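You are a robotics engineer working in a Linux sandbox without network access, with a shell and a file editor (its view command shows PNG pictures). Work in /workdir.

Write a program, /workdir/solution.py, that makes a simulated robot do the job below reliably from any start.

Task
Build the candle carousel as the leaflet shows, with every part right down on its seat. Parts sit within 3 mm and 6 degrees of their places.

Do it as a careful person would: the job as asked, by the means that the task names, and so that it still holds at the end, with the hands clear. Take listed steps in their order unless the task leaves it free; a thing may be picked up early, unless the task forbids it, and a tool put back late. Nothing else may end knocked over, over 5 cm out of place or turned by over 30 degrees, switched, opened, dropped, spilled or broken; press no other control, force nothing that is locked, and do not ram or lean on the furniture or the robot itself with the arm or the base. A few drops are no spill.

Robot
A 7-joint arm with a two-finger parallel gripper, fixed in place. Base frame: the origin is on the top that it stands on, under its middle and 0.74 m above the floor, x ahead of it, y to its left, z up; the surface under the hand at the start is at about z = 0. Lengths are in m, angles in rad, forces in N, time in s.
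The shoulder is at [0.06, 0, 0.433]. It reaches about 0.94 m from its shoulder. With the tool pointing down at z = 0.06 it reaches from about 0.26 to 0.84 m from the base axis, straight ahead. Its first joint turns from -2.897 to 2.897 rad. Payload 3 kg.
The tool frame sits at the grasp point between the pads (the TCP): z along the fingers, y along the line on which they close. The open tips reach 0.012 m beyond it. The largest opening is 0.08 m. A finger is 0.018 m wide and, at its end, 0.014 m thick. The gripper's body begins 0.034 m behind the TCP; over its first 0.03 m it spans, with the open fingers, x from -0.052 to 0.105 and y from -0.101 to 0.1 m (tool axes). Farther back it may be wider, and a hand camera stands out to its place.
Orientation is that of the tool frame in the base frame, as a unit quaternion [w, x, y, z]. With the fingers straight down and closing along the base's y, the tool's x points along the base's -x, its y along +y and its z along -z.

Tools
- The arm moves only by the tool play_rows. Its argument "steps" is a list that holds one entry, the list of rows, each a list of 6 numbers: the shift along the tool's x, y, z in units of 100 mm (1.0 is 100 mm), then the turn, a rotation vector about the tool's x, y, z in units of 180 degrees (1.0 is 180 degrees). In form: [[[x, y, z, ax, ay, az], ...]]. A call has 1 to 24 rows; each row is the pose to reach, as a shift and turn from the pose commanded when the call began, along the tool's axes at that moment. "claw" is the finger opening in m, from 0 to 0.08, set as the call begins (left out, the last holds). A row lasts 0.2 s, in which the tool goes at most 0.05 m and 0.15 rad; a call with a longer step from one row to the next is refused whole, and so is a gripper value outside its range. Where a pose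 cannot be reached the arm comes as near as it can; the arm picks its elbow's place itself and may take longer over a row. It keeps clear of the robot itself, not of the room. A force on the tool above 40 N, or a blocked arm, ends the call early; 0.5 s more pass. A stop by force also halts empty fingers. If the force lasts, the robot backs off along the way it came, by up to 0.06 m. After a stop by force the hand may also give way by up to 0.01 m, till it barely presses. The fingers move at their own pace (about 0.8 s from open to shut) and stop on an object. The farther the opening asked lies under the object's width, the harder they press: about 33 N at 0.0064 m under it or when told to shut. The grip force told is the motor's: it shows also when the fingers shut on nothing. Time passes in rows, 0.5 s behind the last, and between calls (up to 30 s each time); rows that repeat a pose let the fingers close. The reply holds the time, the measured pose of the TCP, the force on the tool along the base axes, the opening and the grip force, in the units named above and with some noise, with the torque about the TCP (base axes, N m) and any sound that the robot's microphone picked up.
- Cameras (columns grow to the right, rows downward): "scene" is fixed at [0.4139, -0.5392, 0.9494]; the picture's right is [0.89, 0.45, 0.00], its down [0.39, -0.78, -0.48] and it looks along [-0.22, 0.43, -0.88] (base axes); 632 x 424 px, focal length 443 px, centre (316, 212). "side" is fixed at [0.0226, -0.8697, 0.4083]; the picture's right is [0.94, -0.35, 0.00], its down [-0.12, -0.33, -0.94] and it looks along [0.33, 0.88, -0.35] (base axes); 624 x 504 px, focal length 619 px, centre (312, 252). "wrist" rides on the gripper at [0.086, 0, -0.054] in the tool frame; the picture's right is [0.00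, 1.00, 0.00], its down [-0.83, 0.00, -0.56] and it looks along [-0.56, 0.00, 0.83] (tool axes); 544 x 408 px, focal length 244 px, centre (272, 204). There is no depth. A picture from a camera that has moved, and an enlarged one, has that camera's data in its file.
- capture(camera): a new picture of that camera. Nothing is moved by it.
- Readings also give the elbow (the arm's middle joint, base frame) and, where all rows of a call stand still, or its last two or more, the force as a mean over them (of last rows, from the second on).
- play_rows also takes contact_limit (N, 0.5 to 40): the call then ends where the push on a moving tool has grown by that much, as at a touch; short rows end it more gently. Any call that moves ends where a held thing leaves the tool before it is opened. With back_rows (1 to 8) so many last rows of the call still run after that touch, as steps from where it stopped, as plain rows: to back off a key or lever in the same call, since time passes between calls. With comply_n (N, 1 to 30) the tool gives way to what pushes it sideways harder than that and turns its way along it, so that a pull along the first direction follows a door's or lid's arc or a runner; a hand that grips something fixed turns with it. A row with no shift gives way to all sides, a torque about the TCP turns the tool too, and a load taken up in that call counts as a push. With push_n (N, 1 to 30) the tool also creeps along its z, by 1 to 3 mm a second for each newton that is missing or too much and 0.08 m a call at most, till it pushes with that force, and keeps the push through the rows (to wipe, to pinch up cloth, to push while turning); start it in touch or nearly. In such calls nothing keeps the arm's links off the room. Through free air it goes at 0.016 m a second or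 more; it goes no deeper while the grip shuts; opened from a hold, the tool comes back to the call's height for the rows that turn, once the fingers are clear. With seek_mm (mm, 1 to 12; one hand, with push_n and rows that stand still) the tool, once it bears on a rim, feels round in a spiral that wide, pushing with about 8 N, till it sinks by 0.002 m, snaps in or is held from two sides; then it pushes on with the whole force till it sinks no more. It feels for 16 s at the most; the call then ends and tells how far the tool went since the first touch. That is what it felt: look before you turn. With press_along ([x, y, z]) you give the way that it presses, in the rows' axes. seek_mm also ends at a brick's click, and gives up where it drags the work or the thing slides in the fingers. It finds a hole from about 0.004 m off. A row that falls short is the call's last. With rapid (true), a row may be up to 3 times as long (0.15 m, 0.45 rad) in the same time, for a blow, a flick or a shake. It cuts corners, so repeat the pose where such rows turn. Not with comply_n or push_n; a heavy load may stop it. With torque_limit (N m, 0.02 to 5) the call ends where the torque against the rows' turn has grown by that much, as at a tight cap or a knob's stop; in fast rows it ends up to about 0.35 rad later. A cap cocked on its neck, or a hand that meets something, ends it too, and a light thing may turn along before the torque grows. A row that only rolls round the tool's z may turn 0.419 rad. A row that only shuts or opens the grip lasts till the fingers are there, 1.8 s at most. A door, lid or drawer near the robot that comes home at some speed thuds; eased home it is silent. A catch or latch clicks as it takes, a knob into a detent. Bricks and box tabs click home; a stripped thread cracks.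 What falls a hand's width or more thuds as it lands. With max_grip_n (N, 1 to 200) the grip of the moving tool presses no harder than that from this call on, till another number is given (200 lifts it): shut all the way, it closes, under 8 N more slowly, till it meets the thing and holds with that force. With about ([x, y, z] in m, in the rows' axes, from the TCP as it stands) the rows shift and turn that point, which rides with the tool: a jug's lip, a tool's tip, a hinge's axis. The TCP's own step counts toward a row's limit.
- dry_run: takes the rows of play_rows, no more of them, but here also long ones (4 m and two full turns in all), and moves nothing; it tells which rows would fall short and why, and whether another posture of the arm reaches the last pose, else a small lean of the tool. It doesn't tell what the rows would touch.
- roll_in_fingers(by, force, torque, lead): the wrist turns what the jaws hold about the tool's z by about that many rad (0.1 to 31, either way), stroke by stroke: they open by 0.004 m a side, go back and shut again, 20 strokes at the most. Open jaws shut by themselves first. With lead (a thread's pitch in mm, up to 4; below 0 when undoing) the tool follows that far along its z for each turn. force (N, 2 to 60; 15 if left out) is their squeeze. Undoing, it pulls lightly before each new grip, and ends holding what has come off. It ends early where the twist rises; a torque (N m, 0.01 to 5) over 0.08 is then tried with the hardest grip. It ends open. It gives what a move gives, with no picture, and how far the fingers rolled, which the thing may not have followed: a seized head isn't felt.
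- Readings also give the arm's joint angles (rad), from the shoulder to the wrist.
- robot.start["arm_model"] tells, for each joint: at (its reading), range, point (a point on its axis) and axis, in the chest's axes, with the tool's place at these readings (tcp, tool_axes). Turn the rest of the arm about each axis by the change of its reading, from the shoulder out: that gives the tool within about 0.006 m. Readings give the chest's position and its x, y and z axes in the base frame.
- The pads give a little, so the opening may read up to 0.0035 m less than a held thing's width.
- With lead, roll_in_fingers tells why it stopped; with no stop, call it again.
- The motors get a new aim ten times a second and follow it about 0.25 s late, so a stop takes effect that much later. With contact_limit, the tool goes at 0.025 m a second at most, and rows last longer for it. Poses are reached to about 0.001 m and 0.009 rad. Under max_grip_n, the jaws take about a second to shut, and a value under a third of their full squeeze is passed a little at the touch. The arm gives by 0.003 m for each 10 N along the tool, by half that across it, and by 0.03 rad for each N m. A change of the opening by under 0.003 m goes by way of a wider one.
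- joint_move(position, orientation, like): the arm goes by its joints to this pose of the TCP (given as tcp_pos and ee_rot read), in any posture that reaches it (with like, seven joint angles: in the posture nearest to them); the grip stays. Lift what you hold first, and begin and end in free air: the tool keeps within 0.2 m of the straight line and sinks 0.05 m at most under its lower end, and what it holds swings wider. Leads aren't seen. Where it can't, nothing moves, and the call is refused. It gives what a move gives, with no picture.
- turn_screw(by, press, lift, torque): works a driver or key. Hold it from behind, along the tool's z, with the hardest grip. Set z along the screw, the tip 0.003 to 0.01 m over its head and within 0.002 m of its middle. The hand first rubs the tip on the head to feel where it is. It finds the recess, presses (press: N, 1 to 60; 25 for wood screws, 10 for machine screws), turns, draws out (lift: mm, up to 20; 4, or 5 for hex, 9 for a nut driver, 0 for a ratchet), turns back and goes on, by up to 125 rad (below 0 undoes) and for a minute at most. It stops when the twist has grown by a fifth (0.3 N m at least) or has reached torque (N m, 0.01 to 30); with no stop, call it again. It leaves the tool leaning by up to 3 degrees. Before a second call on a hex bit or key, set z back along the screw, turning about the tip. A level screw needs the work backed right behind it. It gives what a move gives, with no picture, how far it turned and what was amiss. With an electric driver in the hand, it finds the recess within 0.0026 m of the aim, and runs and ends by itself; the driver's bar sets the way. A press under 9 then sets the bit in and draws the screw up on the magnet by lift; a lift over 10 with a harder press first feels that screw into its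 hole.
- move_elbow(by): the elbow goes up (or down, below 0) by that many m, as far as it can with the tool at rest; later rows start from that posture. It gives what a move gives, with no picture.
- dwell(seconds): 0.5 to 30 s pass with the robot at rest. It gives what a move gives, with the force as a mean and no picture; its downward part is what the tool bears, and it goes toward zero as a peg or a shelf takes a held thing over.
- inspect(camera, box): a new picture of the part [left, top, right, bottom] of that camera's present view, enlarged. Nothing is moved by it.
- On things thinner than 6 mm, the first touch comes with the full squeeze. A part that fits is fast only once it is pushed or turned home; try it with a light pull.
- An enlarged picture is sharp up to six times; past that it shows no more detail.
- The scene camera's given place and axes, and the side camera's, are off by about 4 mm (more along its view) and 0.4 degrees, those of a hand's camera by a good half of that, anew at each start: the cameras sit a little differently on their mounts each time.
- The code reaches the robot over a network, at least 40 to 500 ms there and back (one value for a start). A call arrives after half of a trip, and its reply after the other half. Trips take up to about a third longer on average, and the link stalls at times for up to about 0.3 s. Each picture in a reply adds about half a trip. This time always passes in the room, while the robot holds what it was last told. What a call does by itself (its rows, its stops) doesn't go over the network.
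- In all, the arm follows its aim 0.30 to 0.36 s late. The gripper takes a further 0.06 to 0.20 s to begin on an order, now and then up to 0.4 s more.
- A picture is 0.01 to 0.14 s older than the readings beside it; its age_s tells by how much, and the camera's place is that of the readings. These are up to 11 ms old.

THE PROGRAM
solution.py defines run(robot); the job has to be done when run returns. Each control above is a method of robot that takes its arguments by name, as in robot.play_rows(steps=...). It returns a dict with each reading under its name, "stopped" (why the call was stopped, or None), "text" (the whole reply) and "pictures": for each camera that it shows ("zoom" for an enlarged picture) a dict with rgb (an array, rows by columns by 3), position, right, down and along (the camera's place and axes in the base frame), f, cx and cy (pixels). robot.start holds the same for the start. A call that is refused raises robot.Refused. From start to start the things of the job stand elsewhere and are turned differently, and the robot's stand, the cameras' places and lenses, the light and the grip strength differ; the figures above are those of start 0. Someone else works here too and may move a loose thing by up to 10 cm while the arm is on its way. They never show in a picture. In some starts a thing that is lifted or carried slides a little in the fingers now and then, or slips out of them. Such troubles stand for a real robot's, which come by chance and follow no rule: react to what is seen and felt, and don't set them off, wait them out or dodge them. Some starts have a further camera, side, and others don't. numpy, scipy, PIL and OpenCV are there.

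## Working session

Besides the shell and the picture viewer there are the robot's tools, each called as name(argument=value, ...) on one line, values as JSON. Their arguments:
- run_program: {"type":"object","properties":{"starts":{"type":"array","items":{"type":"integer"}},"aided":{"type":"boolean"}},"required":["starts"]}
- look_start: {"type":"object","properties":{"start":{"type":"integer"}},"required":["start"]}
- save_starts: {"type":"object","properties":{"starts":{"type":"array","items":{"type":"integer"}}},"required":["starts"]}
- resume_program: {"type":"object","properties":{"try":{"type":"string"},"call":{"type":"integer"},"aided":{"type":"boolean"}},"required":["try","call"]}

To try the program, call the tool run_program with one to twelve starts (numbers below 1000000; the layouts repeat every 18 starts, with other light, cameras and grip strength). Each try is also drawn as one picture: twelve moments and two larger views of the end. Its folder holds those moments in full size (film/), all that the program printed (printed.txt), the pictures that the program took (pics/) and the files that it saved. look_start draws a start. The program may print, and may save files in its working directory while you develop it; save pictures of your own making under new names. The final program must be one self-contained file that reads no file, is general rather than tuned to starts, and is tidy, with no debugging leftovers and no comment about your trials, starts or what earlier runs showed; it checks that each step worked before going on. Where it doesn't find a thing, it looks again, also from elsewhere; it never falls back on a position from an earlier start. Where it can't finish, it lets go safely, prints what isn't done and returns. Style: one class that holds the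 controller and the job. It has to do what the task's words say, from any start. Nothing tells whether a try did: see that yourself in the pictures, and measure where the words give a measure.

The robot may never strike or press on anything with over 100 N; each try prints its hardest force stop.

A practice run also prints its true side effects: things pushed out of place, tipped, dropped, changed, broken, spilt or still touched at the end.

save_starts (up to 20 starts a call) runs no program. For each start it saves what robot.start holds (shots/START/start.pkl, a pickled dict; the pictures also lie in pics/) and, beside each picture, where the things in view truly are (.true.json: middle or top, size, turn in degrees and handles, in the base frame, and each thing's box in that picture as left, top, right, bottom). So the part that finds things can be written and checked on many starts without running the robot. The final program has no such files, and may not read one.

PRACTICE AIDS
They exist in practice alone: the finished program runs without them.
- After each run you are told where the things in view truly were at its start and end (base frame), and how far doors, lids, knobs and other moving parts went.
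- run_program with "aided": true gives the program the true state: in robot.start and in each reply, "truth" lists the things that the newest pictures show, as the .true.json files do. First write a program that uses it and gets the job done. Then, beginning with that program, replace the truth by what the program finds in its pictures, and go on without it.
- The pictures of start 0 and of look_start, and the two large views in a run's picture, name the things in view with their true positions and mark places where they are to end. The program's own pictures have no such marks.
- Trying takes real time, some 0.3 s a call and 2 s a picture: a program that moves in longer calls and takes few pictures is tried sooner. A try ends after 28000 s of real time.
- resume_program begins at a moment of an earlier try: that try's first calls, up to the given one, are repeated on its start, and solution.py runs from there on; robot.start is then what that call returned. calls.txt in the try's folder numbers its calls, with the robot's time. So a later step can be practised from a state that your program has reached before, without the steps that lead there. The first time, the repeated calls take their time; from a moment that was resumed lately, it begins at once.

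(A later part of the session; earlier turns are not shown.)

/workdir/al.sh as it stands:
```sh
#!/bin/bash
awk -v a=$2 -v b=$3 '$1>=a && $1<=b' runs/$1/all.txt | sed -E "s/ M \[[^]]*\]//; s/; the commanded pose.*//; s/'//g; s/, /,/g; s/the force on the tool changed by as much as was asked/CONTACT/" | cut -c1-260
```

```bash
cd /workdir && cat fake.py fk.sh dev.py show.py
```

```text
from dev import *
import sys,traceback
W=pickle.load(open('worlds.pkl','rb'))
class Fake:
    class Refused(Exception): pass
    def __init__(s,i):
        s.start=S(i); s.q=np.array(s.start['joint angles']); s.gap=0.08; s.n=0; s.w=0; s.path=0
    def rep(s):
        T=link_poses(s.q)[4]; s.n+=1
        return {'tcp_pos':T[:3,3],'ee_rot':np.roll(Rotation.from_matrix(T[:3,:3]).as_quat(),1),'joint angles':s.q,'finger_gap':s.gap,'stopped':None,'contact_force':[0,0,0]}
    def play_rows(s,steps,claw=None,**k):
        T=link_poses(s.q)[4]; R=np.array(steps[0]); assert len(R)<=24
        D=np.diff(np.vstack([np.zeros(6),R]),axis=0); assert norm(D[:,:3]).max()<=0.5 and norm(D[:,3:]).max()*np.pi<=0.15
        for r in R: s.q=follow(s.q[None],T@pose(r[:3]/10,turn(r[3:]*np.pi)))[0]
        if joint_room(s.q).min()<0: builtins.print('LIMIT',end=' ')
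        if claw is not None: s.gap=max(claw,s.w)
        return s.rep()
    def joint_move(s,position,orientation,like): s.path+=abs(s.q-like).max(); s.q=np.array(like); s.w=s.w if s.b.held else 0; return s.rep()
    def dwell(s,seconds): return s.rep()
import builtins
import dev
def print(*a):
    if 'short' not in a[0] and 'drag' not in a[0]: builtins.print('[',*a,']',end=' ')
dev.print=print
class FB(CarouselBuilder):
    def picture(s,*a): s.robot.n+=1; return None
    def refine(s,*a,**k): return True
    def check_hold(s,*a): pass
    def check_neighbours(s,*a): pass
    def take_stock(s):
        s.extent=s.w['area']; s.things=[make_thing(KINDS[k],T) for k,T in s.w['things']]; rack=s.one(RACK)
        for seat in seats(PILLAR, RACK, RACK_PEGS, 12) + seats(CANDLE, RACK, RACK_SOCKETS, 10):
            s.things.append(make_thing(seat.kind, rack.pose @ seat.local)); s.things[-1].host, s.things[-1].seat = rack, seat
        s.slide(shifted(s.tool, UP * max(0.42 - s.tool[2, 3], 0)), step=0.04, claw=0.08)
        s.look_around(middle_of(BASE,s.one(BASE).pose),0.22)
    def reach_for(s,t,st,op):
        builtins.print('%s:%.1f'%(t.kind.name.split()[-1][:3],st.cost),end=' ')
        super().reach_for(t,st,op); s.robot.w=0.075 if t.kind is BASE else op-0.015
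    def place(s,seat):
        p=s.robot.path; super().place(seat); st=s.last_stroke
        builtins.print('>%.1f/%.0f%s'%(st.cost,np.degrees(np.arctan2(st.end[2, 0], -st.end[2, 2])),'(L%.0f)'%(s.robot.path-p) if s.robot.path-p>5 else ''),end=' ')
    def travel(s,goal):
        t0=time.time(); q=s.q
        try: super().travel(goal)
        except RuntimeError: pickle.dump((q,goal,s.scene(),s.hold if s.held else None),open('route_%d.pkl'%s.i,'wb')); raise
        if time.time()-t0>3: builtins.print('(T%.0f)'%(time.time()-t0),end=' ')
if __name__=='__main__':
  for i in map(int,sys.argv[1:]):
    t0=time.time(); r=Fake(i); b=FB(r); r.b=b; b.w=W[i]; b.i=i; builtins.print(i,end=' ')
    try: b.build()
    except Exception: traceback.print_exc()
    builtins.print('calls',r.n,'t %.0f'%(time.time()-t0),flush=True)
#!/bin/bash
(OMP_NUM_THREADS=1 python fake.py 0 1 2 3 4 5 6 7 8 > f0.txt 2>&1 & OMP_NUM_THREADS=1 python fake.py 9 10 11 12 13 14 15 16 17 > f1.txt 2>&1; wait)
cat f0.txt f1.txt | sed -E 's/[a-z]{3}:[01]\.[0-9] //g; s/>[01]\.[0-9]\/-?[0-9]+ //g; s/\[ site[^]]*\] [^ ]* ([0-9.]{3})[^]]*\]/site \1/' | cut -c1-400
from vw import *; from data import *
import glob,time
for f in sorted(glob.glob('src/[a-y]_*.py')): exec(compile(open(f).read(),f,'exec'))
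np.set_printoptions(precision=4,suppress=True,linewidth=200)
if 'MOUNT' not in globals(): MOUNT=pose([0.0857,0,-0.0554],Rotation.from_matrix(np.array([[0,1,0],[-.8269,0,-.5623],[-.5623,0,.8269]]).T).as_matrix())
def sviews(i):
    pics,tr=survey(i); vs=[make_view(p) for p in pics]; t=table_tint(vs)
    for v in vs: v.gap=0.08; v.tool=v.told@np.linalg.inv(MOUNT); name_colours(v,t)
    return vs,tr
PAL=np.array([(120,160,120),(255,255,255),(110,110,120),(90,40,20),(240,200,140),(220,110,0),(255,255,0),(255,0,0),(0,120,0),(0,0,255),(0,0,0)],np.uint8)
def T_of(o):
    q=o['ee_rot']; return pose(o['tcp_pos'],Rotation.from_quat([q[1],q[2],q[3],q[0]]).as_matrix())
def V(run,n,tint=None):
    o=pickle.load(open(f'runs/{run}/{n}.pkl','rb')); v=make_view(list(o['pictures'].values())[0]); v.tool=v.told@np.linalg.inv(MOUNT); v.gap=o['reading']['finger_gap']; v.name=n; v.truth=o.get('truth',[])
    if tint is not None: name_colours(v,tint)
    return v
def overlay(v,what,place,others=(),reach=0.0006,gain=1.3):
    im=np.clip(v.rgb*gain,0,255).astype(np.uint8)
    for t in trace([v],what,place,others,reach):
        for a in project(v,apply(place,t.points))[0]: im[int(round(a[1])),int(round(a[0]))]=(255,255,255)
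        miss=misfit(t,place,[place])[0]
        for a,m,w in zip(t.edges,miss,t.trust):
            if abs(m)>2.5*t.noise or w<0.1: cv2.circle(im,(int(round(a[0])),int(round(a[1]))),1,(255,0,255) if w>=0.1 else (0,255,255),-1)
    return im
KINDS = {k.name: k for k in (BASE, RACK, TURNTABLE, FAN, CROSS, GNOME, TREE, CUP, LEAFLET, PILLAR, CANDLE)}
def R(x):
    x=str(x); return x if '/' in x else sorted(glob.glob(f'runs/*_start{x}'))[-1]
def L(run,n):
    v=Record(**pickle.load(open(f'{R(run)}/v{n:04d}.pkl','rb'))); v.rgb=v.rgb.astype(np.float32)
    if v.tint is None: v.tint=pickle.load(open(sorted(glob.glob(f'{R(run)}/v*.pkl'))[-1],'rb'))['tint']
    name_colours(v,v.tint); v.things=[make_thing(KINDS[k],T) for k,T in v.things]; return v
def Ns(run): return [int(f[-8:-4]) for f in sorted(glob.glob(f'{R(run)}/v*.pkl'))]
def draw(v,gain=1.3,out=True):
    im=np.clip(v.rgb*gain,0,255).astype(np.uint8)
    for t in v.things if out else ():
        for b in t.kind.bodies:
            for a in project(v,apply(t.pose,open_outline(v,t.kind,b,t.pose,[o for o in v.things if o is not t])[0]))[0]: im[int(round(a[1])),int(round(a[0]))]=(255,255,255)
    cv2.putText(im,str(v.n),(5,20),0,0.7,(255,255,0),2); return im
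from dev import *
import sys
ims=[];run=None
for a in sys.argv[1:]:
    if a[0]=='s': run=a[1:]; continue
    if '-' in a: lo,hi=map(int,a.split('-')); ns=[n for n in Ns(run) if lo<=n<=hi]
    else: ns=[int(a)]
    ims+=[draw(L(run,n)) for n in ns]
grid(ims,min(len(ims),3 if len(ims)<=6 else 4),'v/a.png',None if len(ims)<=6 else (440,330))
```

```bash
cd /workdir && grep -B3 "not reached" runs/018_start3/log.txt | cut -c1-170 | head -12; ./al.sh 018_start2 128 142
```

```text
186 t=265 REACH pillar at (396.0 391.1 12.8) cost 0.1 lean 78 yaw 142 out(0.0 0.0 60.0) q[0.5 0.8 0.  1.9 1.1 1.5 0.4]
   191 see rack  0.92/595 d(-0.1 0.3 0.2) z0.9 doubt(0.1 0.0 0.1) 
   191 see pillar  0.98/287 d(-0.0 0.1 -0.4) z12.5 doubt(0.2 0.2 0.6) err(0.8 0.5 0.0)
## Trying again: the pillar was not reached.
--
   270 see top cross  0.93/377 d(0.8 -0.5 0.3) z139.3 doubt(0.1 0.1 0.2) 
270 t=390 REACH candle cup at (405.6 -80.0 1.1) cost 0.1 lean 40 yaw 75 out(0.0 0.0 58.0) q[-0.5  0.5  0.1  2.6  1.2  0.7  0.2]
   274 see candle cup  1.00/256 d(-0.0 0.5 0.2) z1.3 doubt(0.0 0.1 0.3) err(1.6 0.5 1.3)
## Trying again: the candle cup was not reached.
   285 see candle cup  0.92/219 d(-0.3 -0.3 -1.8) z-0.5 doubt(0.1 0.1 0.6) err(1.3 0.2 -0.5)
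285 t=417 REACH candle cup at (405.3 -79.8 -0.5) cost 0.1 lean 40 yaw 75 out(0.0 0.0 58.0) q[-0.6  0.5  0.2  2.6  1.2  0.7  0.2]
   289 see candle cup  1.00/258 d(0.5 -0.3 1.6) z1.1 doubt(0.0 0.1 0.3) err(1.7 -0.0 1.1)
128 play_rows {claw: 0.03,rows: 1,last: [0.0,0.0,0.0,0.0,-0.0,0.0]} -> t 240.3 [0.3705,0.1187,0.1696] F [-0.2,-0.5,-0.3] gap 0.0296 0.0 q [0.485,0.311,-0.042,2.447,-0.169,1.084,-0.094] | None []
129 joint_move [0.51,0.22,0.01,2.35,0.35,1.12,0.28] -> t 242.2 [0.3812,0.2461,0.229] F [-0.6,0.0,0.0] gap 0.0296 0.1 q [0.489,0.216,0.04,2.351,0.339,1.119,0.281] | None []
130 joint_move [0.55,0.45,0.06,2.29,1.07,0.79,0.58] -> t 244.3 [0.4072,0.3428,0.1545] F [-0.6,0.3,-0.2] gap 0.0296 0.1 q [0.527,0.45,0.091,2.293,1.056,0.775,0.581] | None []
133 play_rows {contact_limit: 5,rows: 7,last: [-0.384,-0.008,0.455,0.001,0.0,0.002]} -> t 249.3 [0.4064,0.3415,0.0943] F [-0.1,0.2,-0.2] gap 0.0296 0.1 q [0.511,0.614,0.113,2.224,1.115,0.716,0.492] | None []
135 play_rows {claw: 0.0,rows: 1,last: [0.0,0.0,0.0,0.0,-0.0,0.0]} -> t 251.3 [0.4064,0.3414,0.0943] F [-0.6,0.5,0.6] gap 0.0155 33.3 q [0.511,0.614,0.113,2.224,1.117,0.714,0.492] | None []
136 play_rows {rows: 8,last: [0.385,-0.003,-0.46,-0.0,0.0,0.0]} -> t 253.9 [0.4066,0.341,0.155] F [-0.8,-0.4,-0.1] gap 0.0155 33.1 q [0.517,0.447,0.099,2.299,1.047,0.775,0.599] | None []
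138 dwell {seconds: 1} -> t 256.7 [0.4065,0.3411,0.155] F [0.3,0.3,-0.1] gap 0.0154 32.9 q [0.517,0.447,0.099,2.299,1.047,0.775,0.599] | None []
140 dwell {seconds: 1} -> t 259.6 [0.4066,0.3411,0.155] F [-0.3,1.2,-0.5] gap 0.0154 33.0 q [0.517,0.447,0.099,2.299,1.047,0.775,0.599] | None []
141 joint_move [0.67,0.72,-0.07,1.75,-0.04,1.26,-0.16] -> t 262.5 [0.5051,0.2888,0.1442] F [0.1,-0.9,-1.0] gap 0.0154 33.4 q [0.642,0.723,-0.042,1.754,-0.058,1.258,-0.148] | None []
142 joint_move [0.69,0.8,-0.09,1.67,-0.22,1.33,-0.3] -> t 263.8 [0.5265,0.2713,0.135] F [-0.2,-0.8,-0.7] gap 0.0154 32.8 q [0.675,0.799,-0.065,1.667,-0.234,1.332,-0.288] | None []
```

```bash
cd /workdir && ./al.sh 018_start3 186 194;  ./al.sh 018_start3 270 278; sed -n 135,142p runs/018_start2/calls.txt | cut -c1-400; sed -n 272,276p runs/018_start3/calls.txt | cut -c1-400
```

```text
187 play_rows {claw: 0.03,rows: 1,last: [-0.0,0.0,0.0,-0.0,0.0,0.0]} -> t 266.7 [0.3478,0.2003,0.1682] F [0.4,0.7,0.1] gap 0.0296 0.0 q [0.812,0.326,-0.065,2.429,-0.326,1.058,-0.222] | None []
188 joint_move [0.59,0.43,-0.0,2.04,0.61,1.62,0.28] -> t 268.9 [0.3442,0.3356,0.2662] F [1.3,-0.1,-0.2] gap 0.0296 0.1 q [0.613,0.433,-0.024,2.04,0.618,1.621,0.272] | None []
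189 joint_move [0.49,0.82,0.0,1.88,1.11,1.55,0.4] -> t 270.4 [0.3977,0.3893,0.1534] F [-0.3,0.2,0.8] gap 0.0296 0.0 q [0.476,0.817,0.017,1.887,1.1,1.534,0.401] | None []
192 play_rows {contact_limit: 5,rows: 7,last: [-0.607,-0.007,0.128,0.0,0.001,0.001]} -> t 274.4 [0.3977,0.3892,0.0906] F [0.6,0.2,0.8] gap 0.0296 0.0 q [0.485,0.979,0.012,1.78,1.105,1.513,0.351] | None []
193 play_rows {rows: 6,last: [0.611,0.008,-0.129,0.0,0.001,0.001]} -> t 276.2 [0.3974,0.3895,0.1537] F [0.0,-0.5,0.4] gap 0.0296 0.1 q [0.473,0.822,0.021,1.881,1.098,1.545,0.407] | None []
194 dwell {seconds: 1} -> t 277.8 [0.3975,0.3895,0.1536] F [0.3,-0.8,0.6] gap 0.0296 0.0 q [0.471,0.822,0.021,1.881,1.098,1.546,0.407] | None []
271 play_rows {claw: 0.034,rows: 1,last: [0.0,-0.0,0.0,0.0,-0.0,-0.0]} -> t 392.3 [0.3951,0.1373,0.2406] F [-0.2,0.9,-0.7] gap 0.0338 0.1 q [0.422,-0.094,-0.045,2.73,0.051,0.677,0.154] | None []
272 joint_move [-0.55,0.47,0.11,2.56,1.23,0.68,0.2] -> t 394.8 [0.4055,-0.0822,0.0926] F [-0.3,-0.3,-0.4] gap 0.0338 0.1 q [-0.536,0.469,0.099,2.557,1.23,0.686,0.201] | None []
275 play_rows {contact_limit: 5,rows: 7,last: [-0.394,-0.01,0.441,-0.0,-0.001,-0.001]} -> t 398.4 [0.4035,-0.0829,0.0333] F [0.0,-0.7,0.3] gap 0.0338 0.1 q [-0.548,0.67,0.113,2.45,1.319,0.63,0.058] | None []
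276 play_rows {rows: 5,last: [0.393,0.014,-0.441,-0.0,0.001,0.003]} -> t 400.1 [0.4048,-0.082,0.0919] F [-0.6,-0.4,0.0] gap 0.0338 0.1 q [-0.531,0.469,0.098,2.559,1.236,0.684,0.197] | None []
277 dwell {seconds: 1} -> t 401.7 [0.405,-0.0822,0.0919] F [0.4,-0.1,-0.5] gap 0.0338 0.0 q [-0.532,0.471,0.096,2.557,1.236,0.686,0.197] | None []
278 joint_move [-0.19,0.2,-0.04,2.3,0.01,1.15,-0.01] -> t 404.3 [0.4683,-0.0942,0.2459] F [0.0,-0.7,0.3] gap 0.0338 0.1 q [-0.234,0.197,0.007,2.297,0.0,1.141,0.002] | None []
135 251.3 s play_rows
136 253.9 s play_rows
137 256.7 s dwell
138 259.6 s dwell
139 262.5 s joint_move
140 263.8 s joint_move
141 264.1 s capture
142 264.7 s inspect
272 394.8 s joint_move
273 394.9 s capture
274 395.0 s inspect
275 398.4 s play_rows
276 400.1 s play_rows
```

```bash
cd /workdir && grep -n -B8 -m1 "not seen clearly" runs/018_start4/log.txt | cut -c1-170; N=$(grep -B1 -m1 "not seen clearly" runs/018_start4/log.txt | head -1 | awk '{print $1}'); ./al.sh 018_start4 $((N-9)) $N;  ./al.sh 018_start6 308 314
```

```text
136-##    short -0.5 [0.8, 0.1, 0.0]
137-   297 see base  0.97/1282 d(-0.2 -0.4 0.0) z2.0 doubt(0.0 0.1 0.1) err(-1.3 -0.8 1.5) dyaw -0.3
138-   297 see pillar  1.00/282 d(0.1 -0.2 -0.3) z24.7 doubt(0.1 0.1 0.6) err(-0.6 -0.2 1.2)
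139-297 t=554 REACH pillar at (402.6 467.7 13.8) cost 0.0 lean 40 yaw -112 out(0.0 0.0 60.0) q[ 1.   0.9 -0.1  1.4 -0.1  1.5 -0.2]
140-   307 see rack  0.90/789 d(0.3 0.0 -0.2) z1.5 doubt(0.1 0.1 0.2) 
141-   307 see pillar  0.99/284 d(-0.3 0.4 -0.2) z13.2 doubt(0.1 0.1 0.6) err(-0.5 0.1 0.7)
142-   309 see pillar  1.00/240 d(-0.1 -0.1 -0.2) z13.0 doubt(0.1 0.2 0.5) err(-0.7 -0.1 0.5)
143-   316 hold 0.28/375 d(-1.6 1.0 0.3) rot(9.3 33.2 -1.0) doubt(1.1 0.3 0.9) err(0.6 0.1 39.3) tilt 1
144:## Trying again: the pillar is not seen clearly in the fingers.
308 play_rows {contact_limit: 5,rows: 7,last: [-0.392,-0.004,0.459,-0.001,0.0,-0.0]} -> t 578.9 [0.4043,0.47,0.0968] F [-0.2,-0.5,-0.5] gap 0.0299 0.0 q [1.007,1.033,-0.031,1.321,-0.106,1.471,-0.155] | None []
310 play_rows {claw: 0.0,rows: 1,last: [0.0,0.0,0.0,0.0,-0.0,-0.0]} -> t 580.9 [0.4044,0.4701,0.0971] F [0.2,0.4,0.6] gap 0.016 20.0 q [1.005,1.033,-0.031,1.319,-0.101,1.473,-0.15] | None []
311 play_rows {rows: 9,last: [0.385,-0.002,-0.46,0.0,-0.0,-0.0]} -> t 583.7 [0.4036,0.47,0.155] F [0.2,0.0,-0.3] gap 0.0156 20.1 q [1.004,0.913,-0.028,1.377,-0.106,1.536,-0.154] | None []
312 joint_move [0.3,0.26,0.05,2.03,0.29,1.47,0.18] -> t 586.2 [0.4734,0.2119,0.3149] F [0.2,-0.4,-0.4] gap 0.0156 20.2 q [0.297,0.257,0.052,2.032,0.291,1.471,0.185] | None []
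313 joint_move [-0.05,0.09,0.01,2.43,0.4,1.21,0.26] -> t 588.1 [0.4326,0.0465,0.2612] F [0.7,-0.9,-0.1] gap 0.0156 19.8 q [-0.017,0.093,-0.03,2.431,0.408,1.208,0.258] | None []
314 joint_move [-0.18,0.16,0.04,2.69,0.58,0.92,0.26] -> t 589.7 [0.3521,0.0228,0.1734] F [-0.7,0.0,0.6] gap 0.0156 20.3 q [-0.169,0.159,0.031,2.697,0.586,0.916,0.255] | None []
308 play_rows {contact_limit: 5,rows: 7,last: [-0.367,0.004,0.45,0.002,0.0,0.0]} -> t 446.7 [0.1887,-0.3071,0.0341] F [0.3,0.3,-0.6] gap 0.034 0.1 q [-1.066,0.707,-0.065,2.314,-0.026,0.815,-0.065] | None []
310 play_rows {claw: 0.0,rows: 1,last: [0.0,0.0,0.0,-0.0,-0.0,0.0]} -> t 448.0 [0.1886,-0.307,0.0342] F [0.8,0.4,0.8] gap 0.0186 37.7 q [-1.066,0.707,-0.065,2.314,-0.026,0.815,-0.065] | None []
311 play_rows {rows: 9,last: [0.371,-0.003,-0.446,-0.0,-0.0,-0.0]} -> t 450.5 [0.1871,-0.3064,0.0914] F [-0.6,-0.3,0.0] gap 0.0186 37.8 q [-1.054,0.534,-0.082,2.389,-0.031,0.911,-0.07] | None []
312 joint_move [-0.64,0.32,-0.02,2.73,0.92,0.81,-0.04] -> t 452.9 [0.3094,-0.1087,0.1217] F [0.1,-0.3,0.1] gap 0.0 29.2 q [-0.628,0.323,-0.035,2.719,0.899,0.817,-0.047] | the held thing left the tool
313 dwell {seconds: 1} -> t 454.4 [0.3093,-0.1091,0.1216] F [-0.3,0.4,0.5] gap 0.0 29.1 q [-0.628,0.323,-0.035,2.717,0.897,0.819,-0.045] | None []
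314 joint_move [-0.37,0.34,-0.03,2.2,0.01,1.35,-0.01] -> t 456.6 [0.4212,-0.1521,0.2224] F [-0.3,0.1,-0.3] gap 0.0 28.7 q [-0.386,0.342,-0.012,2.197,0.0,1.354,0.0] | None []
```

```bash
cd /workdir && for d in runs/01[5-8]_start*; do echo == $d; grep " hold " $d/log.txt | sed -E 's/[()]/ /g' | awk '{d=sqrt($5*$5+$6*$6+$7*$7); r=sqrt($9*$9+$10*$10+$11*$11); if (d>3.5||r>60) print $1,$3,"d",$5,$6,$7,"r",$9,$10,$11}' | head -8; done
```

```text
== runs/015_start0
128 1.00/125 d -1.2 5.6 -3.1 r 53.7 27.1 -97.0
170 0.94/343 d 1.2 -0.8 -5.0 r -0.7 -2.2 7.4
243 0.95/377 d 3.1 -0.9 -3.8 r 5.3 -66.9 0.4
473 0.93/125 d -4.6 2.1 -3.2 r 14.2 69.5 52.7
476 0.98/163 d 4.8 -0.9 1.9 r -9.7 -72.3 29.4
== runs/015_start1
== runs/015_start5
== runs/016_start5
== runs/017_start0
== runs/018_start1
162 0.95/356 d 0.1 -0.0 -0.5 r -0.9 -0.8 91.6
== runs/018_start2
99 1.00/131 d 3.8 1.5 0.2 r 7.1 2.4 -35.8
== runs/018_start3
== runs/018_start4
188 0.95/319 d -0.1 0.4 -10.5 r -0.7 -3.3 -16.3
== runs/018_start5
104 0.92/277 d -0.1 -0.9 1.3 r 1.9 -11.9 -72.5
190 0.98/339 d -0.5 -1.3 -8.9 r 3.0 -4.7 21.5
== runs/018_start6
273 1.00/124 d 0.1 0.5 -4.7 r -36.2 15.2 -8.7
```

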